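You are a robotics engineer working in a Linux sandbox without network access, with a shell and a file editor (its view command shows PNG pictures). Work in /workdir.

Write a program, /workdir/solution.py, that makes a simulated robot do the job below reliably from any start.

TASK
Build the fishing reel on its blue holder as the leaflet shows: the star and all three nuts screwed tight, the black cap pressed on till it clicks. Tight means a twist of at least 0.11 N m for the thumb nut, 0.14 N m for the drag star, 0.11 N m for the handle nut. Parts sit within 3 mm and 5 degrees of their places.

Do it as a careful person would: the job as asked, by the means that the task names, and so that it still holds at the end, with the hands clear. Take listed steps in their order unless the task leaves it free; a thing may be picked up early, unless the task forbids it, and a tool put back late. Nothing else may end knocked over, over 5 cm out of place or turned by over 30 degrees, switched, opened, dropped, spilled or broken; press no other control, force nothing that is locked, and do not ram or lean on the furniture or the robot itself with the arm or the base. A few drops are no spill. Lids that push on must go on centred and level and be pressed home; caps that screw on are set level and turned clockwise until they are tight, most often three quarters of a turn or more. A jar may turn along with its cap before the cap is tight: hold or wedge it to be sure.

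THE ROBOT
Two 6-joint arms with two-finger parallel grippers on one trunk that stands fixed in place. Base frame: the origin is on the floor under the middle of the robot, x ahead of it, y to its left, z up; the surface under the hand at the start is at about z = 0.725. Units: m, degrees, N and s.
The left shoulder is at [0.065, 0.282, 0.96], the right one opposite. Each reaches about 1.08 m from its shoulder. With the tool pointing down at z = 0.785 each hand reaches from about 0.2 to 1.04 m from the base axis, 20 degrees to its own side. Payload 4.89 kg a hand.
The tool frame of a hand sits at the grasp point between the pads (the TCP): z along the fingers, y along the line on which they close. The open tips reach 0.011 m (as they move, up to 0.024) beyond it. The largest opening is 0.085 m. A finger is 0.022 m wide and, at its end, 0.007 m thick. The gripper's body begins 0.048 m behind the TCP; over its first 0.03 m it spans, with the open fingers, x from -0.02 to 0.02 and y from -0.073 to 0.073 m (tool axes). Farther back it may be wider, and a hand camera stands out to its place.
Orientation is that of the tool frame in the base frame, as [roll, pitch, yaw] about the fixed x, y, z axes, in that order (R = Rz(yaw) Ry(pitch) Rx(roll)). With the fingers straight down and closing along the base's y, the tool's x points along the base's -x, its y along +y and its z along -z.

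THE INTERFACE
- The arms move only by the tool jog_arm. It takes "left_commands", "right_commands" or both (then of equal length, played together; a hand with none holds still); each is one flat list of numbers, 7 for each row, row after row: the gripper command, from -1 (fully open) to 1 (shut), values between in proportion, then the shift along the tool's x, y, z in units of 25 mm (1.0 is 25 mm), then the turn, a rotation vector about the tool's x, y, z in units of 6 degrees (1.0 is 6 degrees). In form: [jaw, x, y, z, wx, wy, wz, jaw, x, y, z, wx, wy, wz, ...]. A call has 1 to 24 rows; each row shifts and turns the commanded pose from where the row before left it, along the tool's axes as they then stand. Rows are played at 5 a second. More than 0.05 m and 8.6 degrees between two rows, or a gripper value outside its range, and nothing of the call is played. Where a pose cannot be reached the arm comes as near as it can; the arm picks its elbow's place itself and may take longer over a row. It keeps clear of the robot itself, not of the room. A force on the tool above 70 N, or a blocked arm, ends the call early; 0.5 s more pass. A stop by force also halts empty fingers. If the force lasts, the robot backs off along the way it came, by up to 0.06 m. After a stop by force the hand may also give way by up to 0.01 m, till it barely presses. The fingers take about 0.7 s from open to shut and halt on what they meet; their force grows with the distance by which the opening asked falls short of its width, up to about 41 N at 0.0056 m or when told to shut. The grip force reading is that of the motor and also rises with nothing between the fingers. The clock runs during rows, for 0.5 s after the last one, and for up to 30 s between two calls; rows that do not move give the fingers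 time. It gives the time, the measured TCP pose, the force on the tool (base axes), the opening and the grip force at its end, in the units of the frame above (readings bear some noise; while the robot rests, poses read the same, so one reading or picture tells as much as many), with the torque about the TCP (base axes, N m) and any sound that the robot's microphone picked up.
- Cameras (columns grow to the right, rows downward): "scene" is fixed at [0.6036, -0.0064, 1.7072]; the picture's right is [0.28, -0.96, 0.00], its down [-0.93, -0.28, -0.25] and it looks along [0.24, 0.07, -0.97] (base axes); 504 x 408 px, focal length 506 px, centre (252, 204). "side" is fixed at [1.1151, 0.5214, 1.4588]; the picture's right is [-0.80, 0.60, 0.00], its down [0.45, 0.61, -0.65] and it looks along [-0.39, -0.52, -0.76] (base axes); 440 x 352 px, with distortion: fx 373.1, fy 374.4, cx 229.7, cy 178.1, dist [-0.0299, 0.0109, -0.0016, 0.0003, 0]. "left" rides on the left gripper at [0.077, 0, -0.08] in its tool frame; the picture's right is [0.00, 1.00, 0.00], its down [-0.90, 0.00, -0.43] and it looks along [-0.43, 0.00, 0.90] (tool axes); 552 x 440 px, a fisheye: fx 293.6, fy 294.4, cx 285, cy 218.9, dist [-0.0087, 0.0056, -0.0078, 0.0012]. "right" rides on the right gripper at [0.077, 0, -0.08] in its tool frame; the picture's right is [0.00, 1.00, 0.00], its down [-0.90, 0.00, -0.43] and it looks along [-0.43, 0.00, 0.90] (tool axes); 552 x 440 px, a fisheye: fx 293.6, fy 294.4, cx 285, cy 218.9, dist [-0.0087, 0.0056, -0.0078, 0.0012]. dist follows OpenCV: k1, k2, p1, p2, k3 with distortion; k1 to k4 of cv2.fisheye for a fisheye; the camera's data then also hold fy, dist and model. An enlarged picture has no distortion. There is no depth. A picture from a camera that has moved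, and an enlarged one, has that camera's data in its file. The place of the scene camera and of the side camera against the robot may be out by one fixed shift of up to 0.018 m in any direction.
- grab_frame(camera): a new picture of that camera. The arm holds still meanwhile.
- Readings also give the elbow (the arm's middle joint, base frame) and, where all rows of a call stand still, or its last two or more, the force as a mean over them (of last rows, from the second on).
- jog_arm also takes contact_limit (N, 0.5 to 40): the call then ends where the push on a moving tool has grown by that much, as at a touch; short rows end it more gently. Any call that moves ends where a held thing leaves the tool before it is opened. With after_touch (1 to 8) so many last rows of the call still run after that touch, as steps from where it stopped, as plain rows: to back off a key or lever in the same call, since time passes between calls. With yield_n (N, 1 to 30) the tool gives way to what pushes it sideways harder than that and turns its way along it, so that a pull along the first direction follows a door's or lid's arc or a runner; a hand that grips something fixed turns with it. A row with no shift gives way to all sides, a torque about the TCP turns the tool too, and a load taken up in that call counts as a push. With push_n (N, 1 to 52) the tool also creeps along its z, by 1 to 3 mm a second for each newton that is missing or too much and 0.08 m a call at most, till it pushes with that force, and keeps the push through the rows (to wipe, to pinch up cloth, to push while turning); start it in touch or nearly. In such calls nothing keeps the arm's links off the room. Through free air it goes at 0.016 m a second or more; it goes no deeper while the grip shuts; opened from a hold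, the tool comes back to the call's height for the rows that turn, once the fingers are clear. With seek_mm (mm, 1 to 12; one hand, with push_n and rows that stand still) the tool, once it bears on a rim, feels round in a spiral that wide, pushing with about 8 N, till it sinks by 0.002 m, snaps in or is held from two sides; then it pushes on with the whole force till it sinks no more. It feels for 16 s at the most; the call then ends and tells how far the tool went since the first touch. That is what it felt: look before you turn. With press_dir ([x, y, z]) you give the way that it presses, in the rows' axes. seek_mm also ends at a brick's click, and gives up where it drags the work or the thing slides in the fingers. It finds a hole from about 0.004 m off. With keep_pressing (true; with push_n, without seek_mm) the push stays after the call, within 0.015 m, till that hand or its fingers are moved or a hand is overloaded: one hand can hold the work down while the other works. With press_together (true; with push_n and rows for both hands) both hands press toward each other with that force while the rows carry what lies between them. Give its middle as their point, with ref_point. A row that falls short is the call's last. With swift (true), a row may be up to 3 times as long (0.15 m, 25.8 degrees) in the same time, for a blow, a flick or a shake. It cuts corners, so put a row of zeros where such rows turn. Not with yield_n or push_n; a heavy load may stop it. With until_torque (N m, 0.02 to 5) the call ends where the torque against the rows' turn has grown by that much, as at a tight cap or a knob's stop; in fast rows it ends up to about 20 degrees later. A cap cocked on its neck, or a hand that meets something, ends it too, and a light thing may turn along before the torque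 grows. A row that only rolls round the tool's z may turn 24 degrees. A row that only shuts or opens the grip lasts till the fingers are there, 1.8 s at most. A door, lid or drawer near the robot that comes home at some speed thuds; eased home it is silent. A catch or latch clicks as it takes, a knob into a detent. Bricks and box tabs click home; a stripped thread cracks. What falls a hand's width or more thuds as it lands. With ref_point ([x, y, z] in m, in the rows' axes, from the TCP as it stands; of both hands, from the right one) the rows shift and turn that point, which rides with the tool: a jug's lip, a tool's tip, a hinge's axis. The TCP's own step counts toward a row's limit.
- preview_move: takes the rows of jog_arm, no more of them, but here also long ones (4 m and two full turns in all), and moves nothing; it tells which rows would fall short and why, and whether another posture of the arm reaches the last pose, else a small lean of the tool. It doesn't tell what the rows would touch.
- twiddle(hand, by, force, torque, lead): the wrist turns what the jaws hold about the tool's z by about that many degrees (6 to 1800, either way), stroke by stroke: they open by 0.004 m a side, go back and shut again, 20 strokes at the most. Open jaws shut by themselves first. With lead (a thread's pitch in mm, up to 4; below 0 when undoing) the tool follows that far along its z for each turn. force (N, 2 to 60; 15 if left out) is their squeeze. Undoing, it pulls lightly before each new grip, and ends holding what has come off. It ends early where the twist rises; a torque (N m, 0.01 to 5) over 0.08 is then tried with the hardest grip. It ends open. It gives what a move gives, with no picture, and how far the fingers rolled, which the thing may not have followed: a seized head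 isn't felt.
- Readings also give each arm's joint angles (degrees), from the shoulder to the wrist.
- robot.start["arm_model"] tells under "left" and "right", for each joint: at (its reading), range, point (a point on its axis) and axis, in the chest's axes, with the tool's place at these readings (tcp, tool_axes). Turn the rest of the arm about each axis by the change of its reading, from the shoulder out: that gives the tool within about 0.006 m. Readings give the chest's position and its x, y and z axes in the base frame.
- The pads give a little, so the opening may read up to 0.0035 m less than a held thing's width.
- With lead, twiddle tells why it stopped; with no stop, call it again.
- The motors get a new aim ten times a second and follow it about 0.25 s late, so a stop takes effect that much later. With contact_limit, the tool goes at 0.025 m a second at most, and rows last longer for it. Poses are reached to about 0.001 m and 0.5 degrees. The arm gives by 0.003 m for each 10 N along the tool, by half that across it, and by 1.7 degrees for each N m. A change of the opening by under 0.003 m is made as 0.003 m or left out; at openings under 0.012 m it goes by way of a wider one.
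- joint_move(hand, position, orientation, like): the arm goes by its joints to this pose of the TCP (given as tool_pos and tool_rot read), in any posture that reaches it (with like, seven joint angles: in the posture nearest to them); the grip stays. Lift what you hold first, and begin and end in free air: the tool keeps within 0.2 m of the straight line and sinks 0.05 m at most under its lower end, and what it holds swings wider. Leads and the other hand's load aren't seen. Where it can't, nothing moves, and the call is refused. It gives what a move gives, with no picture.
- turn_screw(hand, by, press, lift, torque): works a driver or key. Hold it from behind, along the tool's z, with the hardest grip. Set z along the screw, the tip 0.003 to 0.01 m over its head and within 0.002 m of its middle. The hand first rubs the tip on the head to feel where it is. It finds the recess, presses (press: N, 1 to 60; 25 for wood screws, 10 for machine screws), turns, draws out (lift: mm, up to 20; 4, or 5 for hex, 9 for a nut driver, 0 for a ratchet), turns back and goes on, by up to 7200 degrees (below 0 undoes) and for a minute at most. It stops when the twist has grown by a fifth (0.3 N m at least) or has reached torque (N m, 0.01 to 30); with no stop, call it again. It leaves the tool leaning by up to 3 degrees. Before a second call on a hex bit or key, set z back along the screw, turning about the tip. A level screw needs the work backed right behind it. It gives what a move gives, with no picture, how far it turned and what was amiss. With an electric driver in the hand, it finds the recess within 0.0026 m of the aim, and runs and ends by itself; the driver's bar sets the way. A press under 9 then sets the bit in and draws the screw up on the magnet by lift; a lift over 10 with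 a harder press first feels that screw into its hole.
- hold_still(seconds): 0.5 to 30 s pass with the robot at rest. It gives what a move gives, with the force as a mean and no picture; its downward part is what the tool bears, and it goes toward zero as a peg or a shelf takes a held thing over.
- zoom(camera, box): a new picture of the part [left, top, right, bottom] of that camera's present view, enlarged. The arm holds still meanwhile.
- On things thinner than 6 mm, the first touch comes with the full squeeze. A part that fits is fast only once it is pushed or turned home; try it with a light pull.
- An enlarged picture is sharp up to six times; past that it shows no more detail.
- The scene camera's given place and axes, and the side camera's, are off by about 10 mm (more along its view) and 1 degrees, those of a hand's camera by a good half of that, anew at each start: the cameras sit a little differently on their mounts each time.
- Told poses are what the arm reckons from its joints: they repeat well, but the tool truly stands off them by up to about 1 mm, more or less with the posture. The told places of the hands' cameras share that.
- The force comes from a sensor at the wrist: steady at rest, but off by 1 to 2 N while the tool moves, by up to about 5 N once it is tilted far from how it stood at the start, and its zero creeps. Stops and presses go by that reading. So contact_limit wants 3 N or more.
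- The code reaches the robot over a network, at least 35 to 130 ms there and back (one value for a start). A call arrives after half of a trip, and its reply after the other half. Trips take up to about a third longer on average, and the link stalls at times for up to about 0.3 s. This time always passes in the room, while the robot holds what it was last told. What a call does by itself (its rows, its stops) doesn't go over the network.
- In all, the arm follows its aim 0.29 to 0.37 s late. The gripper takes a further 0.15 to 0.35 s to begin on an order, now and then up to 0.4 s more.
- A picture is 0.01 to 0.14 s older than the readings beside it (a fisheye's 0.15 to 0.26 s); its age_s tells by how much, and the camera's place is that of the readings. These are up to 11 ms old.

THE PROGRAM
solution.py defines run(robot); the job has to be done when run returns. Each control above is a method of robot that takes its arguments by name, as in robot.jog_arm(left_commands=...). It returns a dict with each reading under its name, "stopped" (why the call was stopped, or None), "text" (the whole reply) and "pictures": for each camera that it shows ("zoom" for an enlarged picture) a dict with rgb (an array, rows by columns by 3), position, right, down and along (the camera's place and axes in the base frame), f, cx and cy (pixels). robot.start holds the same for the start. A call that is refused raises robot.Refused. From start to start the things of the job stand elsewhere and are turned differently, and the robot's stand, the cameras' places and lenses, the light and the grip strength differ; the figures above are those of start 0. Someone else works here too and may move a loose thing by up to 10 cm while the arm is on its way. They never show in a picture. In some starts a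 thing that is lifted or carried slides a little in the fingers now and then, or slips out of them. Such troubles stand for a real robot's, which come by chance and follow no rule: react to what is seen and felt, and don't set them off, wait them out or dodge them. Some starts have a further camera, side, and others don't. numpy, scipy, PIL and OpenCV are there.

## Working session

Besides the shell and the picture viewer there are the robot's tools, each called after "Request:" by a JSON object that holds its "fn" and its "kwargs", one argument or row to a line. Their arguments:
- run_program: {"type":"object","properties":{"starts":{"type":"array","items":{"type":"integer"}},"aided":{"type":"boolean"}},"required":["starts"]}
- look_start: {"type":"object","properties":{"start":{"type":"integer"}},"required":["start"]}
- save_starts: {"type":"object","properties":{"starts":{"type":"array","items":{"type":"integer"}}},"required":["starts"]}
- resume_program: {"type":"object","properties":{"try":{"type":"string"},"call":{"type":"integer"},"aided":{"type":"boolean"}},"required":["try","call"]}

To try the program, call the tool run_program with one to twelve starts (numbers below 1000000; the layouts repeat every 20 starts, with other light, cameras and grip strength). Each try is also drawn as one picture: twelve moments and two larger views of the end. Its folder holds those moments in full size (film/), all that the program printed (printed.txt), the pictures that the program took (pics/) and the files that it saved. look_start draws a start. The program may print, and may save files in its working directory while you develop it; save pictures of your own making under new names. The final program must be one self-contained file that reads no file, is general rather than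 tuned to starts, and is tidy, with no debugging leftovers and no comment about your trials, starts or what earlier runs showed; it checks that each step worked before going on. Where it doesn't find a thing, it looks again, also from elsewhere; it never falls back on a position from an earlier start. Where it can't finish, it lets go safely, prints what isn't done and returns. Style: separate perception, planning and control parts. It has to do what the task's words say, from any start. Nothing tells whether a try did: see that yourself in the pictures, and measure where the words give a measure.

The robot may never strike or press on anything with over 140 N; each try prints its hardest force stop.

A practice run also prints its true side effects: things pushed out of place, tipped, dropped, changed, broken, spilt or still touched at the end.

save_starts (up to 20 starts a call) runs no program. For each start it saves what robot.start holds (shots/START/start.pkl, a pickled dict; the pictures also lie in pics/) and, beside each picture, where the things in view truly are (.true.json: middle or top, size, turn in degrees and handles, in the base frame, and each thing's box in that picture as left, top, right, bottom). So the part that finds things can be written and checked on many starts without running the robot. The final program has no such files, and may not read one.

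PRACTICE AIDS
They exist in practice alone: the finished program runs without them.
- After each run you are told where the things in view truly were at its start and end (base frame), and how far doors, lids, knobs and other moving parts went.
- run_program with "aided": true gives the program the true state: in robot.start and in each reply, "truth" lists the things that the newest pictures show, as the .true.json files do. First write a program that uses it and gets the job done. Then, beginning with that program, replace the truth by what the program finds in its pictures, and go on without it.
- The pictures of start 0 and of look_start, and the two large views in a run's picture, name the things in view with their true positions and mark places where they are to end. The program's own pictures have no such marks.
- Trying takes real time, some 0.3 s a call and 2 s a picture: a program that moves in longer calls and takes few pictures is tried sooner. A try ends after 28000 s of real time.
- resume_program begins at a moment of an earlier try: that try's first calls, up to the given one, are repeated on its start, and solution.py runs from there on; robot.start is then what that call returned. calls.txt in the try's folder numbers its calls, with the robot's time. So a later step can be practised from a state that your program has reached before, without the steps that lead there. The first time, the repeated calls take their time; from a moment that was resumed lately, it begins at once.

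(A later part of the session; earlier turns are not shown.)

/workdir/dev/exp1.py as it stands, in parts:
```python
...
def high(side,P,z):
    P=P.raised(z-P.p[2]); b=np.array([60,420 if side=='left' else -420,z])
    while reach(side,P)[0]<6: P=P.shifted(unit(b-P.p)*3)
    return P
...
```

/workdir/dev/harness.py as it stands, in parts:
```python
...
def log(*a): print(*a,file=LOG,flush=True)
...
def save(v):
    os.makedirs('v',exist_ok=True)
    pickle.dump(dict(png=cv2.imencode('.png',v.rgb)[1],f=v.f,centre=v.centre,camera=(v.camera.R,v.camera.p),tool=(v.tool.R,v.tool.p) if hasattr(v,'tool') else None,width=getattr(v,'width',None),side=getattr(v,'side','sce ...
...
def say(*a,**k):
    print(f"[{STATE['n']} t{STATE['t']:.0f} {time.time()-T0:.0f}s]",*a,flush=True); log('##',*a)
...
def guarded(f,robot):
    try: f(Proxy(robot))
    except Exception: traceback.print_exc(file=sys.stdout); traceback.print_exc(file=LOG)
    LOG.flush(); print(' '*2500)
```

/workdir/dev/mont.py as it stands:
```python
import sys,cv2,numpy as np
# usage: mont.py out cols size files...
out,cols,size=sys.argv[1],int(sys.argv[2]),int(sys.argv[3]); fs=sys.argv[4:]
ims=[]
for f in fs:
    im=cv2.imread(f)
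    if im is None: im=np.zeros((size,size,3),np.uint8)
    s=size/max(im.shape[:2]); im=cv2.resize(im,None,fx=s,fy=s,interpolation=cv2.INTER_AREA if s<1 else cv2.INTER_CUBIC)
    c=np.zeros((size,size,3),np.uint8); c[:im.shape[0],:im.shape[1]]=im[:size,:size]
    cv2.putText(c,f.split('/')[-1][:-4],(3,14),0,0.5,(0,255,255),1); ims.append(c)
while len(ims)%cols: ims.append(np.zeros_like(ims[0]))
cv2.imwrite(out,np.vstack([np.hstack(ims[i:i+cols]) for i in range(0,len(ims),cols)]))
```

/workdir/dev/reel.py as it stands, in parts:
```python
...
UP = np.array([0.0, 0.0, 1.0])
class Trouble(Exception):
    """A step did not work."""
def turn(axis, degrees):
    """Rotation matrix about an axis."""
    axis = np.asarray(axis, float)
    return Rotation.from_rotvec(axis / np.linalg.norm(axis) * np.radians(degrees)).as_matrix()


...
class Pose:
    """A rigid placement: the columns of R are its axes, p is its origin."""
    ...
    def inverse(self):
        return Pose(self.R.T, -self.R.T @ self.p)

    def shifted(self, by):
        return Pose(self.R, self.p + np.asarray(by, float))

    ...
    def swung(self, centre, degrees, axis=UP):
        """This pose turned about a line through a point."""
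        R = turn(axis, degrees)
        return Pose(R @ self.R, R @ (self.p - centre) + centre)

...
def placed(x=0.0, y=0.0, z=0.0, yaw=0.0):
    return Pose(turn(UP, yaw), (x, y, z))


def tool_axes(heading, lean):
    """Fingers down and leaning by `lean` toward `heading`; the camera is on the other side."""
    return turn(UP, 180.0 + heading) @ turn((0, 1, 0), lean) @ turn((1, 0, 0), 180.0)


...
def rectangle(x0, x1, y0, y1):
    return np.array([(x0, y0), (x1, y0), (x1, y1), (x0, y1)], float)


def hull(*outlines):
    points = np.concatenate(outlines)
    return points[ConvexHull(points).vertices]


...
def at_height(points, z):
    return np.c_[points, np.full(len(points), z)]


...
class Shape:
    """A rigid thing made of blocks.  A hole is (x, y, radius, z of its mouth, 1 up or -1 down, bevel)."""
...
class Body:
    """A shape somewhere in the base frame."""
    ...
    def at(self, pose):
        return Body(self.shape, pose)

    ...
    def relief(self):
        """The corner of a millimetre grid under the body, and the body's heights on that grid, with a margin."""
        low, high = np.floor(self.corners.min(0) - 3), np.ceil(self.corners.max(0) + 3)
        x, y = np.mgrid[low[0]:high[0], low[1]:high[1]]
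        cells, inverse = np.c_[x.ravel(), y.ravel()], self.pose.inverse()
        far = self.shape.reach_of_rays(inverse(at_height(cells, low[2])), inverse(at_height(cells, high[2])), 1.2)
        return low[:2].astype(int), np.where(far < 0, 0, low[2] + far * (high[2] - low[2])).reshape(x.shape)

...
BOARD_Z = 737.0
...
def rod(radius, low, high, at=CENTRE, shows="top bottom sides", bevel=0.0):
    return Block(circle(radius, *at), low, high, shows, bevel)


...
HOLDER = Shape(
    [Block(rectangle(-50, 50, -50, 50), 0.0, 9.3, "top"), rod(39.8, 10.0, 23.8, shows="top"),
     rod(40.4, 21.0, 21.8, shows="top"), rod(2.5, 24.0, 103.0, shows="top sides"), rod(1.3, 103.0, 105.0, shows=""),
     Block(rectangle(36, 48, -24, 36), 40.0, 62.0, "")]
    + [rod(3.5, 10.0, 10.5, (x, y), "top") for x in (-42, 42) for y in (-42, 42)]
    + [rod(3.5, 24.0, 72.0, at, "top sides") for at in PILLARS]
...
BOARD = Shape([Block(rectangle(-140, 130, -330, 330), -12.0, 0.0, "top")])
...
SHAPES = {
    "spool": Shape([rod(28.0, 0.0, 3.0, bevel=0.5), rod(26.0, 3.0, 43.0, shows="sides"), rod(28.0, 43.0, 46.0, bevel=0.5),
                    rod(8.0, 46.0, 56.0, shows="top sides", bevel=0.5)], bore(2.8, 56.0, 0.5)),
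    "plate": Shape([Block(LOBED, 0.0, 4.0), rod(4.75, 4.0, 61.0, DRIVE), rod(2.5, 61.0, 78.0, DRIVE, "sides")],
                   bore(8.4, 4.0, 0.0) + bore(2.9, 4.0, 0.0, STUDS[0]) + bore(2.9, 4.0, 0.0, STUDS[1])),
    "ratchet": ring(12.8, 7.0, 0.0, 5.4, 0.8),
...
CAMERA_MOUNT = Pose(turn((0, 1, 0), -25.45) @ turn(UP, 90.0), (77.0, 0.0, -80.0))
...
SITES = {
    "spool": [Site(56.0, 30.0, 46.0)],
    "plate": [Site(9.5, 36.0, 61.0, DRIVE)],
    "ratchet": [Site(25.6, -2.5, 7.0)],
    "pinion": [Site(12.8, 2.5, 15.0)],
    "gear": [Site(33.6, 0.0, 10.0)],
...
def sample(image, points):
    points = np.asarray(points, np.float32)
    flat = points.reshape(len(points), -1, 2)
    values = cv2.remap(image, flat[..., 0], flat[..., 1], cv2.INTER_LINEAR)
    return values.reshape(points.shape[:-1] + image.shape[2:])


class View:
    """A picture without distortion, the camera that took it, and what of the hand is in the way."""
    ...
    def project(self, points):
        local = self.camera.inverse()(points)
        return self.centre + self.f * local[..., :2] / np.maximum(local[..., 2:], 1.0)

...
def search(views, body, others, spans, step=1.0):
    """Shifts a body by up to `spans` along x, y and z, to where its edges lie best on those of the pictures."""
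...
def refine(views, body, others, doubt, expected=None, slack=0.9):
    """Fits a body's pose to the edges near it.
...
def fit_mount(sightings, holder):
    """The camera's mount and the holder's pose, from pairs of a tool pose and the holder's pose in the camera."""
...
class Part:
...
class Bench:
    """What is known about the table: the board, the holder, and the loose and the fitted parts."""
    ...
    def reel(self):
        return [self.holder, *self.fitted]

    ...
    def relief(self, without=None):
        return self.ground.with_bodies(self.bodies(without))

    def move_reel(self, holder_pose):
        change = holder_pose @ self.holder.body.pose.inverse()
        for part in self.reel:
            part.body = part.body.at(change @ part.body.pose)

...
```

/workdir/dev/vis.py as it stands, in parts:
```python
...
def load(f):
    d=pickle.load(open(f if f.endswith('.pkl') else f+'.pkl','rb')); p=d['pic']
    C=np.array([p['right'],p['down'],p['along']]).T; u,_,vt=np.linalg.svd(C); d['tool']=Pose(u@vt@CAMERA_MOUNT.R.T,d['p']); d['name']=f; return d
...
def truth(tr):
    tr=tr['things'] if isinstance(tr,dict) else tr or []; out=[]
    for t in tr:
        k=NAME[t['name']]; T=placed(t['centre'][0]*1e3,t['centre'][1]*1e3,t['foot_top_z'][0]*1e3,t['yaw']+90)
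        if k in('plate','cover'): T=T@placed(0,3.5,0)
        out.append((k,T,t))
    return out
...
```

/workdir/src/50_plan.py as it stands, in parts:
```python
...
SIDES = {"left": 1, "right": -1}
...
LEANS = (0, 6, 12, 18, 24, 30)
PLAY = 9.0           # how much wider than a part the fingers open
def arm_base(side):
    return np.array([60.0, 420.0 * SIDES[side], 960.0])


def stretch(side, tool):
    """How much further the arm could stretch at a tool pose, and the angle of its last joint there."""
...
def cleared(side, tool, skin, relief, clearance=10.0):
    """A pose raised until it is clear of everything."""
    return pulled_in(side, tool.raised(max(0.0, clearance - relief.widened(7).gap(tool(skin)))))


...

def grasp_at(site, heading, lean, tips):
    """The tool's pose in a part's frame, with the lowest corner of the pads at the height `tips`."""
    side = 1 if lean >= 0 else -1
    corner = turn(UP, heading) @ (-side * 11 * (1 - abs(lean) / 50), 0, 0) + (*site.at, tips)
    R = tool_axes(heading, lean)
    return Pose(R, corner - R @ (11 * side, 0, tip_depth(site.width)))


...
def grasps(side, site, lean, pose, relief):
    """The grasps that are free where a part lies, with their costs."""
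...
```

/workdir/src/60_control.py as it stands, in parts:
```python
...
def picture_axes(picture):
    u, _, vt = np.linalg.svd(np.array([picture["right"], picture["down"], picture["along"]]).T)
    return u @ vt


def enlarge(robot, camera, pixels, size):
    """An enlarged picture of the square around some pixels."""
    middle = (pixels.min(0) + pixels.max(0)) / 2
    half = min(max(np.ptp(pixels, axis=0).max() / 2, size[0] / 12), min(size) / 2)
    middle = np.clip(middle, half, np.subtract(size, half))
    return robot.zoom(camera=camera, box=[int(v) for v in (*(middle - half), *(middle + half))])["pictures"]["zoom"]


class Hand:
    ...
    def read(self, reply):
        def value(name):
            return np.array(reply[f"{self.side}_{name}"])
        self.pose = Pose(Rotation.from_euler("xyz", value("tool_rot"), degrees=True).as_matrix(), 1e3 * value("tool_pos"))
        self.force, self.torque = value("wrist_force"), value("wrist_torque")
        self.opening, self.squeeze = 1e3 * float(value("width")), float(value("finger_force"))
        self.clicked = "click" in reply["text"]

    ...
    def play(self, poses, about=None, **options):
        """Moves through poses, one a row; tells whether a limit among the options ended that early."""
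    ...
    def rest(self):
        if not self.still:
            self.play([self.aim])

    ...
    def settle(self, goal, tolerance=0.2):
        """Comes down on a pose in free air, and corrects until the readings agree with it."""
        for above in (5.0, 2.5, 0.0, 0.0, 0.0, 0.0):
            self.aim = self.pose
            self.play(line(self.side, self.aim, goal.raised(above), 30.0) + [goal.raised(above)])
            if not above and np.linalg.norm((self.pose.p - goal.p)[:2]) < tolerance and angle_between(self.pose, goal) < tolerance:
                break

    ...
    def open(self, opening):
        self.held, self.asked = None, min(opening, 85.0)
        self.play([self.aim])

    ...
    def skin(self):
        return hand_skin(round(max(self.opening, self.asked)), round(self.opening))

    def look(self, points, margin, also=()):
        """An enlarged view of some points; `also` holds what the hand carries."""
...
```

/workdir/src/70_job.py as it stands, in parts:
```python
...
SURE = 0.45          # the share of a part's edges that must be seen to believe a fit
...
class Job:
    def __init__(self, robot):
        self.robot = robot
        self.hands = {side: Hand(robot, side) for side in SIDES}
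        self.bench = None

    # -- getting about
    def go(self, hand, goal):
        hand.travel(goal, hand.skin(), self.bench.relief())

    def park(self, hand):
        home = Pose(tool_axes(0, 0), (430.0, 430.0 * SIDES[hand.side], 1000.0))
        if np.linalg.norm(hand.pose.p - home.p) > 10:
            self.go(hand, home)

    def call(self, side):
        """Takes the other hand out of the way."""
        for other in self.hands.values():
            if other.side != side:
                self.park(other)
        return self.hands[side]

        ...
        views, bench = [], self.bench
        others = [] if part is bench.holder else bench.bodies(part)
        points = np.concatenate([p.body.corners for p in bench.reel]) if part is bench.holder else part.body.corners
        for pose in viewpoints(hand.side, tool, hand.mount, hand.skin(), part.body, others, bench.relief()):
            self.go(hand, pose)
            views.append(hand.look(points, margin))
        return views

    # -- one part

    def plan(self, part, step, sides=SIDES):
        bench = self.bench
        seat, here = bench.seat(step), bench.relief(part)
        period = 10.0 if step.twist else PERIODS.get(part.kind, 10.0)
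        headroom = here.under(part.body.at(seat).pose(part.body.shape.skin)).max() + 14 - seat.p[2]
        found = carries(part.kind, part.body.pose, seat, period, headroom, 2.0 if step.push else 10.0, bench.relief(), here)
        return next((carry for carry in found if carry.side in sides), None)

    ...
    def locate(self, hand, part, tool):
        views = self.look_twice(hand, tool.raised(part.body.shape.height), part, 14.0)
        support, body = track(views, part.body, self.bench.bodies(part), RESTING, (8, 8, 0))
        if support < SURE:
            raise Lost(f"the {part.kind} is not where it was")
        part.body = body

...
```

```bash
cd /workdir; ls runs | tail -3; cut -c1-220 runs/015_start6/printed.txt | grep -v '^ *$'
```

```text
013_start6
013_start9
015_start6
[1 t294 412s] == thumb nut left tilt 0 cost 0.06 drop 0.0
[24 t326 442s] grasp err [ 0.24 -0.01  0.09] 0.4519603204571528
[35 t340 480s] in (np.float64(9.158210461818271), 0.0)
[39 t343 488s] seen 0.82 [0.01 0.22 5.56] tilt 0.4 yaw -80.2
[39 t343 488s] left 0 140 320.0
[48 t356 500s] seen 0.84 [-0.57 -0.03  5.58] tilt 0.5 yaw -80.2
[49 t357 508s] shut F [0.  0.5 0.8] w 15.9
[51 t362 559s] stroke 0 turned 320 total 320 dz -0.7 F [ 2.3 -0.3  2.8] T [ 0.05 -0.1   0.02] 
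[56 t369 573s] seen 0.84 [0.22 0.49 4.82] tilt 0.5 yaw -40.1
[57 t370 581s] shut F [0.1 1.1 0.2] w 15.9
[58 t376 629s] stroke 1 turned 320 total 640 dz -0.5 F [0.4 0.1 0.5] T [0. 0. 0.] 
[63 t383 643s] seen 0.85 [-0.13  0.53  3.83] tilt 0.5 yaw -0.4
[64 t385 651s] shut F [-0.2  0.1  0.5] w 15.7
[65 t389 697s] stroke 2 turned 320 total 960 dz -0.6 F [ 3.1 -0.6  0.4] T [-0.04 -0.07  0.03] 
[70 t395 710s] seen 0.85 [-0.09  0.57  2.92] tilt 0.4 yaw 38.5
[71 t397 721s] shut F [ 0.1  0.7 -0.1] w 14.8
[72 t402 783s] stroke 3 turned 320 total 1280 dz -0.5 F [-0.3  0.3 -2. ] T [-0.01 -0.11 -0.01] 
[77 t410 793s] seen 0.84 [-0.48  0.32  2.45] tilt 0.4 yaw 77.8
[78 t411 800s] shut F [ 0.  -0.1 -0.1] w 14.8
[79 t418 873s] stroke 4 turned 320 total 1600 dz -0.7 F [-0.1  0.3 -1.8] T [-0.06 -0.1  -0.01] 
[84 t425 887s] seen 0.84 [-0.14  0.37  1.72] tilt 0.3 yaw 117.5
[85 t426 894s] shut F [ 0.1  0.6 -0.2] w 15.100000000000001
[86 t433 967s] stroke 5 turned 320 total 1920 dz -0.4 F [-0.7  0.3 -2.9] T [-0.12 -0.1  -0.02] 
[91 t440 980s] seen 0.82 [-0.31  0.35  1.26] tilt 0.3 yaw 156.6
[92 t442 988s] shut F [0.9 1.5 0.1] w 15.100000000000001
[93 t446 1026s] stroke 6 turned 256 total 2176 dz -0.7 F [-0.9  0.3  0.6] T [-0.02 -0.04 -0.07] STOP
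[94 t448 1048s]   slow 0.15 turned 7.3 T [ 0.06  0.02 -0.08] STOP
[95 t451 1076s]   slow 0.25 turned 13.3 T [ 0.01  0.   -0.1 ] STOP
[97 t452 1084s] seen 0.77 [-0.4  -0.45  0.76] tilt 0.2 yaw -119.2
[99 t454 1086s] == thumb nut left tilt 0 cost 0.1 drop 0.0
[120 t480 1115s] grasp err [ 0.02 -0.17 -0.1 ] 0.15387868308248673
[132 t495 1150s] in (np.float64(9.769424787812227), 0.0)
[136 t498 1159s] seen 0.81 [0.13 0.34 5.77] tilt 0.0 yaw 40.6
[136 t498 1159s] left 0 140 320.0
[145 t510 1169s] seen 0.86 [-0.41  0.33  6.34] tilt 0.0 yaw 39.5
[146 t512 1175s] shut F [-0.2  0.1  0.5] w 15.9
[148 t518 1224s] stroke 0 turned 320 total 320 dz -0.9 F [-0.1 -0.6  2.6] T [ 0.07 -0.02  0.02] 
[153 t524 1248s] seen 0.86 [-0.64  0.31  5.62] tilt 0.0 yaw 79.8
[154 t526 1256s] shut F [ 1.6  1.5 -0.6] w 15.7
[155 t531 1308s] stroke 1 turned 320 total 641 dz -0.6 F [ 2.8  1.3 -0.1] T [-0.06 -0.05  0.02] 
[160 t537 1318s] seen 0.86 [-0.35  0.18  4.43] tilt 0.1 yaw 119.8
[161 t539 1325s] shut F [-0.1 -0.1  0.1] w 15.7
[162 t544 1375s] stroke 2 turned 320 total 961 dz -0.6 F [-0.8 -0.4 -2.9] T [-0.01 -0.02  0.02] 
[167 t551 1394s] seen 0.86 [-0.2   0.19  3.67] tilt 0.1 yaw 159.6
[168 t552 1402s] shut F [ 0.8  0.3 -0.2] w 14.8
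[169 t557 1447s] stroke 3 turned 321 total 1281 dz -0.7 F [3.2 0.1 0.5] T [ 0.01 -0.18  0.03] 
[174 t563 1467s] seen 0.85 [-0.34  0.03  3.28] tilt 0.1 yaw -161.0
[175 t565 1475s] shut F [ 0.3  0.1 -0.1] w 14.8
[176 t571 1539s] stroke 4 turned 320 total 1601 dz -1.0 F [-0.5 -0.1 -1.5] T [-0.03 -0.01 -0.01] 
[181 t579 1553s] seen 0.86 [-0.46 -0.1   2.44] tilt 0.1 yaw -120.7
[182 t580 1560s] shut F [ 0.6  0.3 -0.3] w 15.100000000000001
[183 t584 1606s] stroke 5 turned 320 total 1921 dz -0.7 F [-0.2  1.6  0.1] T [-0.18 -0.01 -0.02] 
[188 t591 1625s] seen 0.84 [-0.19  0.04  1.89] tilt 0.1 yaw -81.6
[189 t592 1633s] shut F [0.1 0.  0. ] w 15.100000000000001
[190 t597 1681s] stroke 6 turned 243 total 2165 dz -0.5 F [-0.1  0.3  0.5] T [-0.04 -0.05 -0.07] STOP
[191 t600 1710s]   slow 0.15 turned 8.5 T [-0.01  0.   -0.11] STOP
[192 t604 1756s]   slow 0.25 turned 16.2 T [-0.12 -0.14 -0.08] STOP
[193 t612 1820s]   slow 0.4 turned 47.4 T [-0.07 -0.05  0.  ] 
[198 t618 1838s] seen 0.83 [-0.19  0.14  1.23] tilt 0.1 yaw -36.8
[199 t620 1845s] shut F [0.  0.1 0.2] w 15.100000000000001
[200 t626 1899s] stroke 7 turned 320 total 2485 dz -0.5 F [ 0.5  0.  -0.7] T [0.05 0.06 0.06] 
[205 t632 1914s] seen 0.84 [-0.32  0.21  1.11] tilt 0.0 yaw 3.2
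[206 t634 1921s] shut F [0.7 1.6 0.5] w 15.100000000000001
[207 t641 1980s] stroke 8 turned 320 total 2805 dz -0.5 F [-0.6  0.5  0.5] T [-0.09 -0.1   0.02] 
[212 t648 2005s] seen 0.84 [-0.54  0.02  0.94] tilt 0.0 yaw 42.4
[213 t649 2013s] shut F [0.7 0.6 0.1] w 15.7
[214 t656 2081s] stroke 9 turned 320 total 3125 dz -0.5 F [ 0.1  0.8 -0.7] T [-0.04  0.09  0.  ] 
[219 t662 2103s] seen 0.84 [-0.23  0.18  0.97] tilt 0.1 yaw 82.8
[220 t664 2111s] shut F [-1.5 -1.5 -0.1] w 15.7
[221 t670 2163s] stroke 10 turned 320 total 3445 dz -0.4 F [-0.4  0.3  1. ] T [-0.12 -0.14 -0.01] 
[226 t677 2178s] seen 0.85 [-0.39  0.16  1.12] tilt 0.1 yaw 122.6
[227 t678 2185s] shut F [-0.1 -0.1 -0.1] w 15.7
[228 t685 2234s] stroke 11 turned 320 total 3765 dz -0.7 F [-0.4 -0.2  0.7] T [-0.02  0.08 -0.09] 
[233 t691 2253s] seen 0.84 [-0.5   0.11  1.11] tilt 0.1 yaw 162.0
[234 t693 2259s] shut F [0.1 0.2 0.2] w 15.7
[235 t700 2329s] stroke 12 turned 320 total 4085 dz -0.2 F [ 0.5 -0.5 -1. ] T [ 0.07 -0.01 -0.13] 
[240 t707 2348s] seen 0.83 [-0.4   0.13  1.13] tilt 0.1 yaw -158.6
[241 t709 2356s] shut F [1.7 0.7 0. ] w 15.7
[242 t716 2416s] stroke 13 turned 320 total 4405 dz -0.4 F [-1.3 -0.6 -0.1] T [-0.07 -0.11 -0.06] 
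[244 t718 2423s] seen 0.84 [-0.6  -0.09  0.92] tilt 0.1 yaw -118.3
[246 t720 2425s] == cap right tilt 24 cost 1.89 drop 1.0258067435632028
[270 t755 2463s] grasp err [0.06 0.   0.46] 0.042945434950748776
[288 t777 2497s] in (np.float64(3.3056116420389117), 3.057076478345516)
[289 t779 2511s] press 12 [ 1.13  1.28 -0.37] [-2.1 -1.6 11.7] False
[290 t781 2527s] press 24 [ 1.2   1.41 -0.64] [-4.  -1.9 23.7] False
[291 t783 2547s] press 36 [ 1.09  1.5  -1.68] [-6.2 -1.3 35.9] False
[292 t784 2569s] press 50 [ 0.98  1.3  -8.35] [-6.8 -0.9 49.1] False
Traceback (most recent call last):
  File "/workdir/dev/harness.py", line 44, in guarded
    try: f(Proxy(robot))
         ~^^^^^^^^^^^^^^
  File "/workdir/dev/exp4.py", line 55, in main
    J.let_go(h,part,c.site); B.loose.remove(part); B.fitted.append(part); seen(J,h,part,step)
    ~~~~~~~~^^^^^^^^^^^^^^^
  File "/workdir/dev/reel.py", line 1096, in let_go
    hand.move(cleared(hand.side, hand.aim, hand.skin(), self.bench.relief()), 25.0)
    ~~~~~~~~~^^^^^^^^^^^^^^^^^^^^^^^^^^^^^^^^^^^^^^^^^^^^^^^^^^^^^^^^^^^^^^^^^^^^^^
  File "/workdir/dev/reel.py", line 944, in move
    return self.play(line(self.side, self.aim, goal, step), **options)
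           ~~~~~~~~~^^^^^^^^^^^^^^^^^^^^^^^^^^^^^^^^^^^^^^^^^^^^^^^^^^
  File "/workdir/dev/reel.py", line 926, in play
    raise Trouble(f"the {self.side} arm did not get there: {stopped or 'out of reach'}")
reel.Trouble: the right arm did not get there: out of reach
```

```bash
cd /workdir/runs/015_start6; grep -v "^ *[0-9]* zoom" log.txt | sed -n '1,48p' | cut -c1-235; echo ...; grep -n -A5 "^ 190 " log.txt | cut -c1-330; echo ...; tail -32 log.txt | head -20 | cut -c1-330
```

```text
   1 t294 +1s r hol0 p[789.4 -0.0 924.9] r[179.9 0.3 -98.2] F[0.0 0.0 -0.1] T[-0.01 -0.02 -0.03] w26.7 g0 {'seconds': 0.5}
## == thumb nut left tilt 0 cost 0.06 drop 0.0
   2 t299 +3s r jog17 p[431.2 -430.8 999.9] r[-179.9 0.3 -179.7] F[-0.1 0.0 -0.2] T[0.01 -0.04 -0.03] w26.7 g0 
   3 t300 +1s l jog1 p[559.9 399.8 1001.8] r[179.8 -0.1 179.8] F[-0.1 -0.1 0.0] T[0.0 -0.03 0.01] w25.2 g0 
   4 t304 +3s l jog14 p[756.3 5.9 900.2] r[180.0 0.1 100.0] F[-0.3 0.3 -0.6] T[-0.05 -0.06 0.0] w25.2 g0 
   5 t305 +1s l jog1 p[756.3 6.4 899.9] r[180.0 0.0 100.0] F[-0.7 0.5 -0.1] T[-0.08 -0.1 0.01] w25.2 g0 
   7 t308 +2s l jog10 p[756.6 5.7 900.6] r[-179.9 0.1 160.1] F[-0.7 0.4 0.4] T[-0.07 -0.12 -0.01] w25.2 g0 
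     track holder views[6, 8] s=0.84 at [790.75  -0.96 735.35] yaw -0.2 tilt 0.0 moved [ 0.75 -0.96 -1.65] 0.2 cpu 0.2
   9 t311 +2s l jog10 p[723.3 113.4 785.1] r[-179.9 0.0 102.0] F[-0.3 0.5 0.5] T[-0.09 -0.06 -0.01] w25.2 g0 
  10 t312 +0s l jog1 p[723.3 113.3 784.9] r[180.0 0.0 102.0] F[0.3 0.7 0.1] T[-0.11 0.04 0.0] w25.2 g0 
  12 t315 +2s l jog10 p[723.3 113.4 784.8] r[-179.9 0.1 162.0] F[0.3 0.3 0.2] T[-0.04 0.04 0.0] w25.2 g0 
     track thumb nut views[11, 13] s=0.78 at [723.82 112.89 736.58] yaw -78.1 tilt 0.1 moved [ 0.82 -0.11 -0.42] 0.1 cpu 0.2
  14 t316 +1s l jog1 p[723.3 113.4 784.8] r[-179.9 0.1 162.0] F[0.4 0.1 0.0] T[-0.01 0.05 0.0] w25.2 g0 
  15 t318 +1s l jog3 p[723.1 112.0 785.7] r[179.6 -0.1 161.9] F[-0.4 0.3 0.2] T[-0.06 -0.06 0.0] w25.2 g0 
  16 t319 +1s l jog2 p[724.3 113.2 783.6] r[-179.7 -0.3 161.9] F[0.1 -0.4 0.2] T[0.04 0.01 0.01] w25.2 g0 
  17 t320 +1s l jog2 p[724.4 113.2 780.6] r[-179.9 0.1 161.9] F[0.3 0.1 0.5] T[-0.02 0.02 0.0] w25.2 g0 
  18 t321 +1s l jog2 p[723.3 112.1 777.5] r[179.6 -0.1 161.9] F[-0.3 0.4 -0.4] T[-0.04 -0.06 0.01] w25.2 g0 
  19 t322 +1s l jog2 p[723.6 113.1 778.6] r[-179.9 0.1 161.9] F[0.0 -0.3 0.1] T[0.04 -0.03 0.0] w25.2 g0 
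  20 t323 +1s l jog2 p[723.7 113.2 777.6] r[-179.9 0.1 161.9] F[-0.1 -0.7 -0.1] T[0.09 -0.02 0.01] w25.2 g0 
  21 t324 +1s l jog2 p[723.6 112.5 777.5] r[179.8 -0.6 161.9] F[-0.1 0.3 -0.2] T[-0.06 -0.03 0.0] w25.2 g0 
  22 t325 +1s l jog3 p[723.6 112.5 763.7] r[179.8 -0.5 161.9] F[-0.3 0.3 -0.6] T[-0.05 -0.05 0.02] w25.2 g0 {'contact_limit': 6.0}
  23 t326 +5s l jog1 p[723.6 112.4 763.7] r[179.8 -0.5 161.9] F[-0.4 0.5 0.0] T[-0.09 -0.09 0.02] w15.7 g34 
     track thumb nut views[24] s=0.78 at [723.53 112.66 736.55] yaw -78.0 tilt 0.1 moved [-0.3  -0.23 -0.03] 0.0 cpu 0.1
## grasp err [ 0.24 -0.01  0.09] 0.4519603204571528
  25 t328 +5s l jog2 p[723.9 112.4 781.9] r[179.8 -0.5 161.9] F[-0.5 0.0 -0.4] T[0.0 -0.09 -0.01] w15.7 g34 
  26 t330 +3s l jog10 p[757.2 5.1 889.6] r[179.8 0.0 160.1] F[-0.5 1.3 0.5] T[-0.18 -0.07 0.01] w15.7 g34 
     track thumb nut views[27] s=0.81 at [757.4    5.26 862.4 ] yaw -79.8 tilt 0.4 moved [ 0.04 -0.01 -0.04] 0.0 cpu 0.1
  28 t332 +1s l jog2 p[757.2 5.3 889.5] r[180.0 -0.5 160.1] F[-0.1 -0.1 0.1] T[0.02 -0.03 -0.01] w15.1 g34 
  29 t333 +1s l jog2 p[758.5 4.4 887.5] r[180.0 -0.5 160.1] F[-0.3 0.6 -0.1] T[-0.1 -0.04 0.0] w15.1 g34 
  30 t334 +1s l jog2 p[757.1 5.3 884.2] r[179.3 -0.2 160.1] F[-0.6 0.3 -0.1] T[-0.03 -0.09 0.02] w15.1 g34 
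  31 t335 +1s l jog2 p[757.5 4.4 885.2] r[-180.0 -0.5 160.1] F[-0.2 0.8 0.0] T[-0.11 -0.05 0.0] w15.1 g34 
  32 t336 +1s l jog2 p[757.3 5.4 884.2] r[-180.0 -0.5 160.1] F[-0.5 0.3 0.3] T[-0.04 -0.09 0.0] w15.1 g34 
  33 t337 +1s l jog2 p[757.2 4.3 884.3] r[179.8 0.0 160.1] F[0.1 0.0 0.5] T[-0.01 -0.01 0.02] w15.1 g34 
  34 t338 +7s l jog4 p[757.1 4.6 877.5] r[179.8 0.0 160.1] F[0.7 0.1 0.4] T[0.07 0.04 0.02] w15.1 g34 {'contact_limit': 6.0} stopped in row 4 (left hand): the force on the tool changed by as much as was asked; the commanded pose now li
  35 t340 +14s l jog3 p[757.3 4.6 877.7] r[179.8 0.1 160.1] F[0.1 0.6 0.5] T[-0.09 0.0 -0.01] w14.8 g34 {'contact_limit': 9.0} stopped in row 3 (left hand): the force on the tool changed by as much as was asked; the commanded pose now 
## in (np.float64(9.158210461818271), 0.0)
  36 t341 +5s l jog1 p[757.2 4.5 877.1] r[179.4 -0.1 160.1] F[-0.2 0.4 0.3] T[-0.06 -0.05 -0.01] w24.9 g0 
  37 t342 +1s l jog1 p[757.2 4.9 897.8] r[179.4 -0.2 160.1] F[-0.6 0.4 -0.6] T[-0.05 -0.1 0.0] w25.2 g0 
  38 t343 +1s l jog1 p[757.0 4.9 898.3] r[179.4 -0.1 160.1] F[-0.2 0.0 -0.5] T[0.01 -0.05 -0.02] w25.2 g0 
     track thumb nut views[39] s=0.82 at [757.37   5.3  846.9 ] yaw -80.2 tilt 0.4 moved [-0.17  0.56 -3.6 ] 0.4 cpu 0.1
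## seen 0.82 [0.01 0.22 5.56] tilt 0.4 yaw -80.2
## left 0 140 320.0
  40 t344 +1s l jog1 p[757.1 4.5 898.4] r[179.4 -0.1 160.1] F[-0.4 -0.2 -0.5] T[0.04 -0.08 -0.01] w25.2 g0 
  41 t349 +4s l jog22 p[757.1 4.5 894.5] r[179.7 0.0 -40.1] F[0.0 -0.3 0.1] T[0.04 -0.03 0.01] w25.2 g0 
  42 t350 +1s l jog2 p[757.2 5.5 877.0] r[179.7 0.0 -40.2] F[-1.3 0.1 0.3] T[-0.01 -0.19 0.01] w24.9 g0 
  43 t351 +1s l jog2 p[757.0 4.2 874.2] r[-179.6 0.0 -39.7] F[-0.4 0.1 0.1] T[-0.03 -0.08 0.01] w24.9 g0 
  44 t352 +1s l jog2 p[758.1 5.8 872.0] r[-179.9 0.4 -40.2] F[0.0 0.0 0.2] T[-0.02 0.0 0.01] w25.2 g0 
  45 t353 +1s l jog2 p[757.0 5.4 871.9] r[-180.0 -0.5 -40.2] F[0.1 0.0 0.0] T[0.02 0.0 0.01] w25.2 g0 
...
269: 190 t597 +48s l jog17 p[824.5 5.1 871.1] r[179.9 -0.2 76.5] F[-0.3 0.2 1.0] T[-0.04 -0.05 -0.07] w14.8 g34 {'until_torque': 0.08} stopped in row 14 (left hand): the torque grew by the amount asked; the commanded pose is now the measured one
270-## stroke 6 turned 243 total 2165 dz -0.5 F [-0.1  0.3  0.5] T [-0.04 -0.05 -0.07] STOP
271- 191 t600 +30s l jog24 p[824.5 5.1 871.1] r[179.9 -0.3 68.0] F[0.2 0.0 0.4] T[-0.01 0.0 -0.11] w14.8 g34 {'until_torque': 0.15} stopped in row 5 (left hand): the torque grew by the amount asked; the commanded pose is now the measured one
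272-##   slow 0.15 turned 8.5 T [-0.01  0.   -0.11] STOP
273- 192 t604 +46s l jog24 p[824.6 5.2 871.0] r[179.9 -0.3 51.8] F[-1.0 0.7 1.2] T[-0.12 -0.14 -0.08] w14.8 g34 {'until_torque': 0.25} stopped in row 10 (left hand): the torque grew by the amount asked; the commanded pose is now the measured one
274-##   slow 0.25 turned 16.2 T [-0.12 -0.14 -0.08] STOP
...
 284 t773 +1s r jog2 p[789.1 -5.8 889.0] r[-180.0 23.9 -110.6] F[-0.1 -1.1 -1.3] T[0.23 -0.08 -0.02] w24.1 g34 
 285 t774 +1s r jog2 p[787.8 -5.9 889.1] r[-180.0 23.9 -110.6] F[-0.2 -1.4 -1.4] T[0.28 -0.11 -0.03] w24.1 g34 
 286 t775 +1s r jog2 p[787.8 -6.0 889.1] r[179.8 24.4 -110.7] F[0.3 -1.2 -1.3] T[0.24 -0.05 0.0] w24.1 g34 
 287 t776 +1s r jog2 p[788.7 -4.9 890.2] r[-180.0 23.9 -110.6] F[-0.2 -1.9 -1.1] T[0.35 -0.11 -0.03] w24.1 g33 
 288 t777 +4s r jog2 p[789.0 -4.9 880.1] r[-180.0 23.9 -110.6] F[-0.2 -0.4 -1.1] T[0.32 -0.12 -0.03] w24.1 g34 {'contact_limit': 6.0}
## in (np.float64(3.3056116420389117), 3.057076478345516)
 289 t779 +15s r jog6 p[789.3 -4.5 876.4] r[-179.8 24.2 -110.5] F[-2.1 -1.6 11.7] T[0.34 -0.02 0.0] w24.1 g34 {'push_n': 12}
## press 12 [ 1.13  1.28 -0.37] [-2.1 -1.6 11.7] False
 290 t781 +16s r jog6 p[789.2 -4.5 876.1] r[-179.6 24.5 -110.4] F[-4.0 -1.9 23.7] T[0.37 0.06 0.03] w24.1 g34 {'push_n': 24}
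## press 24 [ 1.2   1.41 -0.64] [-4.  -1.9 23.7] False
 291 t783 +20s r jog6 p[789.0 -4.7 875.0] r[-179.6 25.0 -110.3] F[-6.2 -1.3 35.9] T[0.52 0.1 0.0] w24.1 g34 {'push_n': 36} heard: snap
## press 36 [ 1.09  1.5  -1.68] [-6.2 -1.3 35.9] False
 292 t784 +22s r jog6 p[788.8 -5.0 868.3] r[-179.5 25.2 -110.2] F[-6.8 -0.9 49.1] T[0.39 0.23 -0.04] w24.1 g34 {'push_n': 50}
## press 50 [ 0.98  1.3  -8.35] [-6.8 -0.9 49.1] False
 293 t786 +22s r jog1 p[789.9 -5.3 869.1] r[-179.7 25.0 -110.3] F[2.9 -1.7 -0.1] T[0.32 -0.13 -0.02] w32.5 g0 
 294 t788 +11s r jog2 p[790.1 -5.2 868.7] r[-179.9 24.0 -110.8] F[2.8 -0.3 0.3] T[0.4 -0.09 -0.03] w32.8 g0 
Traceback (most recent call last):
  File "/workdir/dev/harness.py", line 44, in guarded
    try: f(Proxy(robot))
         ~^^^^^^^^^^^^^^
```

```bash
cd /workdir/runs/015_start6; ls o | wc -l; ls o | tail -8; python3 /workdir/dev/mont.py /workdir/tmp/m.png 4 400 $(ls o/* | head -8) $(ls o/* | tail -4)
```

```text
43
0240_thumb_nut.jpg
0244_thumb_nut.jpg
0252_holder.jpg
0255_holder.jpg
0258_cap.jpg
0261_cap.jpg
0270_cap.jpg
0274_cap.jpg
```

View /workdir/tmp/m.png

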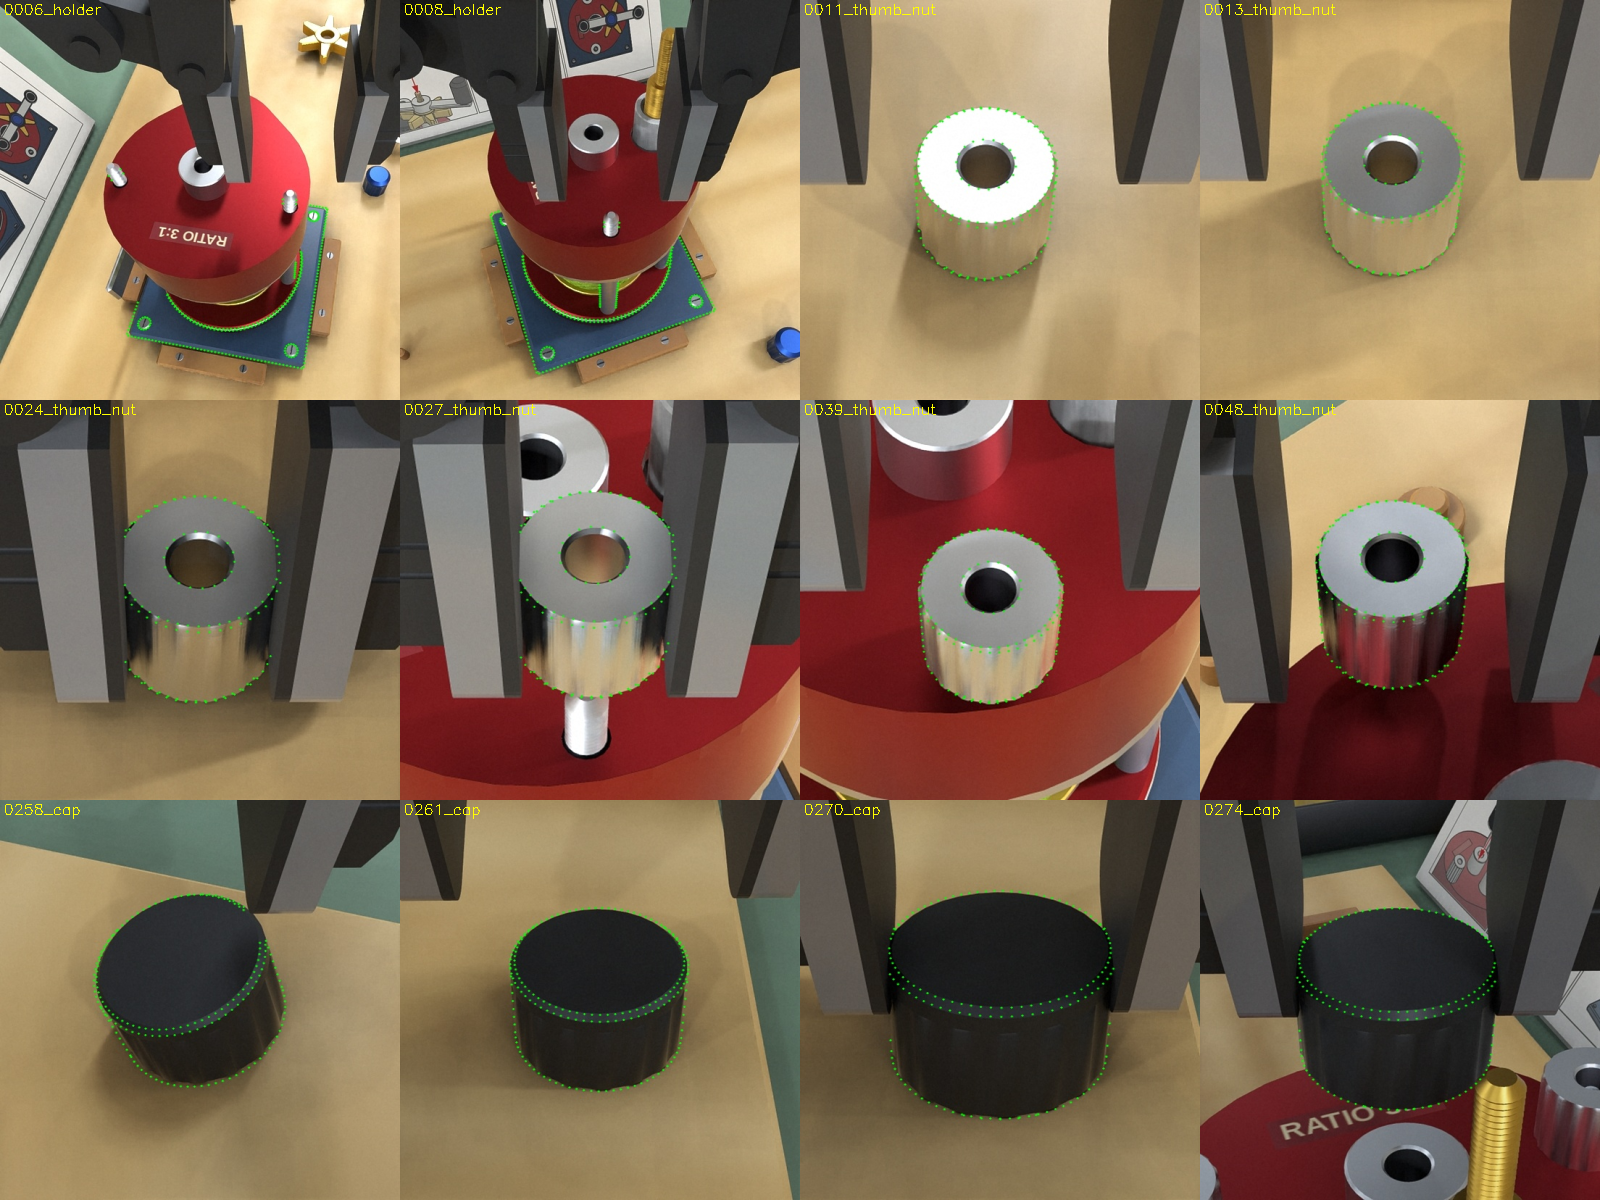

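```bash
cd /workdir; grep -h "heard" runs/015_start6/log.txt | sed 's/p\[.*w/w/' | cut -c1-200
cat > src/40_survey.py <<'E'


def reddish(rgb):
    r, g, b = np.moveaxis(rgb.astype(float), -1, 0)
    return r > 2.0 * np.maximum(g, b) + 5


def bluish(rgb):
    r, g, b = np.moveaxis(rgb.astype(float), -1, 0)
    return (b > 1.3 * r + 5) & (b > 1.1 * g)


def top_view(view, pose, low, high, step=1.0):
    """The picture as laid on the level of a pose; rows run along the pose's x and columns along its y."""
    x, y = np.mgrid[low[0]:high[0]:step, low[1]:high[1]:step]
    pixels = view.project(pose(np.dstack([x, y, 0 * x])))
    return sample(view.rgb, pixels), sample(view.valid, pixels) > 0


def find_holder(view):
    """The holder's rough place: a red disc in a blue square."""
    low = np.array([400.0, -500.0])
    rgb, _ = top_view(view, placed(z=BOARD_Z + 18), low, (1200, 500), 2.0)
    radius = 2.0 * np.hypot(*np.mgrid[-32:33, -32:33])
    red, blue = (cv2.filter2D(np.float32(mask), -1, kernel / kernel.sum()) for mask, kernel in
                 ((reddish(rgb), radius < 38), (bluish(rgb), (radius > 42) & (radius < 56))))
    score = red * blue
    if score.max() < 0.08:
        return None
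    return placed(*(low + 2.0 * np.array(np.unravel_index(score.argmax(), score.shape))), BOARD_Z)


def fit_holder(view, rough, spans):
    """The holder's pose as one view has it, starting from a rough place."""
    body = Body(HOLDER, rough)
    body = search([view], body, [], spans, 3.0)[1]
    body = search([view], body, [], (3, 3, 5), 0.7)[1]
    for slack in (2.0, 0.9):
        support, body = refine([view], body, [], (10, 10, 10, 1.5, 1.5, 3.0), slack=slack)
    return support, body.pose
E
cat >> src/60_control.py <<'E'


class Overhead:
    """The fixed camera above the table."""
    ZOOM = 4

    def __init__(self, robot):
        self.robot = robot
        self.lens = robot.start["pictures"]["scene"]
        self.camera = Pose(picture_axes(self.lens), 1e3 * np.array(self.lens["position"]))

    def view(self, picture):
        return View(picture["rgb"], picture["f"], (picture["cx"], picture["cy"]), self.camera)

    def glance(self):
        return self.view(self.robot.grab_frame(camera="scene")["pictures"]["scene"])

    def scan(self, outline):
        """One sharp view, put together from enlarged ones, of the area within some points."""
        whole = self.view(self.lens)
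        size = np.array(whole.rgb.shape[1::-1])
        wanted = np.zeros(size[::-1], np.uint8)
        cv2.fillConvexPoly(wanted, np.int32(hull(whole.project(outline))), 1)
        f, centre = self.ZOOM * whole.f, self.ZOOM * whole.centre
        canvas = np.zeros((*(self.ZOOM * size[::-1]), 4), np.uint8)
        side = size[0] // self.ZOOM
        while wanted.any():
            top = np.argmax(wanted.any(1))
            left = np.argmax(wanted[top:top + side - 4].any(0))
            tile = enlarge(self.robot, "scene", np.array([(left - 2, top - 2), (left - 2 + side, top - 2 + side)]), size)
            wanted[top:top + side - 4, left:left + side - 4] = 0
            scale = f / tile["f"]
            onto = np.c_[scale * np.eye(2), centre - scale * np.array([tile["cx"], tile["cy"]])]
            laid = cv2.warpAffine(cv2.cvtColor(tile["rgb"], cv2.COLOR_RGB2RGBA), onto, canvas.shape[1::-1])
            canvas = np.where(laid[..., 3:] == 255, laid, canvas)
        return View(np.ascontiguousarray(canvas[..., :3]), f, centre, self.camera, valid=canvas[..., 3] // 255)
E
python3 - <<'E'
s=open('/workdir/src/50_plan.py').read()
s=s.replace('''def grasp_at(''','''def calibration_poses(side, target):
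    """Tool poses from which the hand's camera sees the holder from several sides and distances."""
    bearing = np.degrees(np.arctan2(*(target - arm_base(side))[1::-1]))
    poses = []
    for swing, extra, roll, distance in ((0, 0, 0, 200), (0, 0, -90, 140), (0, 0, 0, 140), (0, 0, 90, 140), (0, 25, 0, 140),
                                         (35, 12, 0, 160), (-35, 12, 0, 160)):
        for lean in range(0, 40, 3):
            R = tool_axes(bearing + swing, lean + extra) @ turn(UP, roll)
            if stretch(side, Pose(R, target - distance * R[:, 2]))[0] > 20:
                poses.append(Pose(R, target - distance * R[:, 2]))
                break
    return poses


def grasp_at(''')
open('/workdir/src/50_plan.py','w').write(s)
s=open('/workdir/src/70_job.py').read()
s=s.replace('''    # -- one part
''','''    # -- finding things

    def calibrate(self, hand):
        """Finds how the hand's camera sits on its mount, and with it the holder's place."""
        holder, sightings = self.bench.holder.body, []
        guess, spans = holder.pose, (36, 36, 27)
        hand.open(85.0)
        for pose in calibration_poses(hand.side, holder.middle):
            self.go(hand, cleared(hand.side, pose, hand.skin(), self.bench.relief(), 25.0))
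            view = hand.look(holder.at(guess).corners, spans[0])
            support, seen = fit_holder(view, guess, spans)
            if support > SURE:
                sightings.append((view.camera @ hand.mount.inverse(), view.camera.inverse() @ seen))
                hand.mount, guess, miss = fit_mount(sightings, holder)
                spans = (18, 18, 18) if len(sightings) < 3 else (9, 9, 9)
        if len(sightings) < 4 or miss > 0.5:
            raise Trouble(f"the {hand.side} camera could not be calibrated")
        return guess

    # -- one part
''')
s=s.replace('''        self.bench = None
''','''        self.overhead = Overhead(robot)
        self.bench = None
''')
open('/workdir/src/70_job.py','w').write(s)
E
sh dev/build.sh; cd dev; python3 - <<'E'
from vis import *
import json
for s in list(range(24))+[26,29,49,69,106,126]:
    st=pickle.load(open(f'/workdir/shots/{s}/start.pkl','rb'))
    class R: start=st
    O=Overhead(R); H=find_holder(O.view(O.lens))
    g=[T for k,T,_ in truth(json.load(open(f'/workdir/shots/{s}/pics/000_scene.true.json'))) if k=='gear']
    print(s,H and (H.p[:2]-(g[0].p[:2]+(30,-255)) if g else H.p),[len(calibration_poses(sd,H.p+(0,0,58))) for sd in SIDES],end=' | ')
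E
cat > /workdir/dev/exp5.py <<'E'
from harness import *
_fh=reel.fit_holder
def fh(view,rough,spans):
    t=time.process_time(); s,p=_fh(view,rough,spans); say('holder',view.n,round(s,2),p.p-rough.p,round(p.tilt,1),round(p.yaw,1),'cpu',round(time.process_time()-t,1)); return s,p
reel.fit_holder=fh
def main(robot):
    J=Job(robot); H=find_holder(J.overhead.view(J.overhead.lens)); B=J.bench=Bench(Body(BOARD,H))
    for h in J.hands.values(): J.park(h)
    v=J.overhead.scan(H(at_height(rectangle(-215,190,-410,410),0))); v.n=STATE['n']; save(v); say('scan',v.n,v.rgb.shape)
    tr=vis.truth(robot.truth or robot.start['truth']); g=robot.grab_frame(camera='scene'); tr=vis.truth(g['truth']); pickle.dump([(k,T.R,T.p,t) for k,T,t in tr],open('truth.pk','wb'))
    B.loose=[Part(k,Body(SHAPES[k],T)) for k,T,_ in tr]
    for side in SIDES:
        h=J.call(side); P=J.calibrate(h); d=CAMERA_MOUNT.inverse()@h.mount; B.move_reel(P)
        say('mount',side,d.p,Rotation.from_matrix(d.R).as_rotvec(degrees=True),'H',P.p,round(P.yaw,2),round(P.tilt,2)); pickle.dump((h.mount.R,h.mount.p,P.R,P.p),open(f'mount_{side}.pk','wb'))
        J.bench.loose.append(Part('x',Body(Shape([rod(9,0,20)]),placed(0,0,0)))); J.bench.loose.pop()
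        for p in B.loose:
            if p.kind in(('spool','plate','ratchet','gear','sleeve','pinion') if side=='left' else ('cover','star','crank','cap','thumb nut')) or (p.kind.endswith('washer') and 100<p.body.pose.p[1]-P.p[1]<230 and side=='left'):
                o=[(c+l/20,g,st) for l in LEANS for st in SITES[p.kind] for c,g in grasps(side,st,l,p.body.pose,B.relief())[:1]]
                if o:
                    c,g,st=min(o,key=lambda a:a[0]); h.open(st.width+PLAY)
                    try: J.locate(h,p,p.body.pose@g)
                    except Trouble as e: say('fail',p.kind,e)
    h=J.call('right'); A=Pose(tool_axes(20,0),(740,-60,930)); J.go(h,A); h.rest()
    for ax in range(5):
        out=[]; k=0
        for d in [1]*7+[-1]*12+[1]*5:
            k+=d; T=A.shifted(np.eye(3)[ax]*0.25*k) if ax<3 else A.swung(A.p,0.12*k,np.eye(3)[ax-3]); h.play([T]); 
            e=np.r_[h.pose.p-A.p,Rotation.from_matrix(h.pose.R@A.R.T).as_rotvec(degrees=True)]; out.append(e[:5])
        log('axis',ax); log(np.array(out).T.round(1))
def run(robot): guarded(main,robot)
E
sed -i 's/exp4/exp5/' /workdir/solution.py
```

```text
 291 t783 +20s r jog6 w24.1 g34 {'push_n': 36} heard: snap
0 [12. -6.] [7, 7] | 1 [  8. -32.] [7, 7] | 2 [ 2. -6.] [7, 7] | 3 [0. 2.] [7, 7] | 4 [-16.  -2.] [7, 7] | 5 [ 6. 10.] [7, 7] | 6 [10.  4.] [7, 7] | 7 [-8. -8.] [7, 7] | 8 [ 2. -4.] [7, 7] | 9 [ -6. -12.] [7, 7] | 10 [-20.   4.] [7, 7] | 11 [-6. 22.] [7, 7] | 12 [-4.  4.] [7, 7] | 13 [-2.  0.] [7, 7] | 14 [ 4. -6.] [7, 7] | 15 [-10.   4.] [7, 7] | 16 [ 16. -10.] [7, 7] | 17 [ 2. -2.] [7, 7] | 18 [-10.  -4.] [7, 7] | 19 [-16.   8.] [7, 7] | 20 [ -2. -14.] [7, 7] | 21 [24. -2.] [7, 7] | 22 [12.  8.] [7, 7] | 23 [6. 4.] [7, 7] | 26 [ 8. 16.] [7, 7] | 29 [0. 6.] [7, 7] | 49 [ 4. -8.] [7, 7] | 69 [ 2. -2.]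 [7, 7] | 106 [10. -2.] [7, 7] | Traceback (most recent call last):
  File "<stdin>", line 8, in <module>
AttributeError: 'NoneType' object has no attribute 'p'
```

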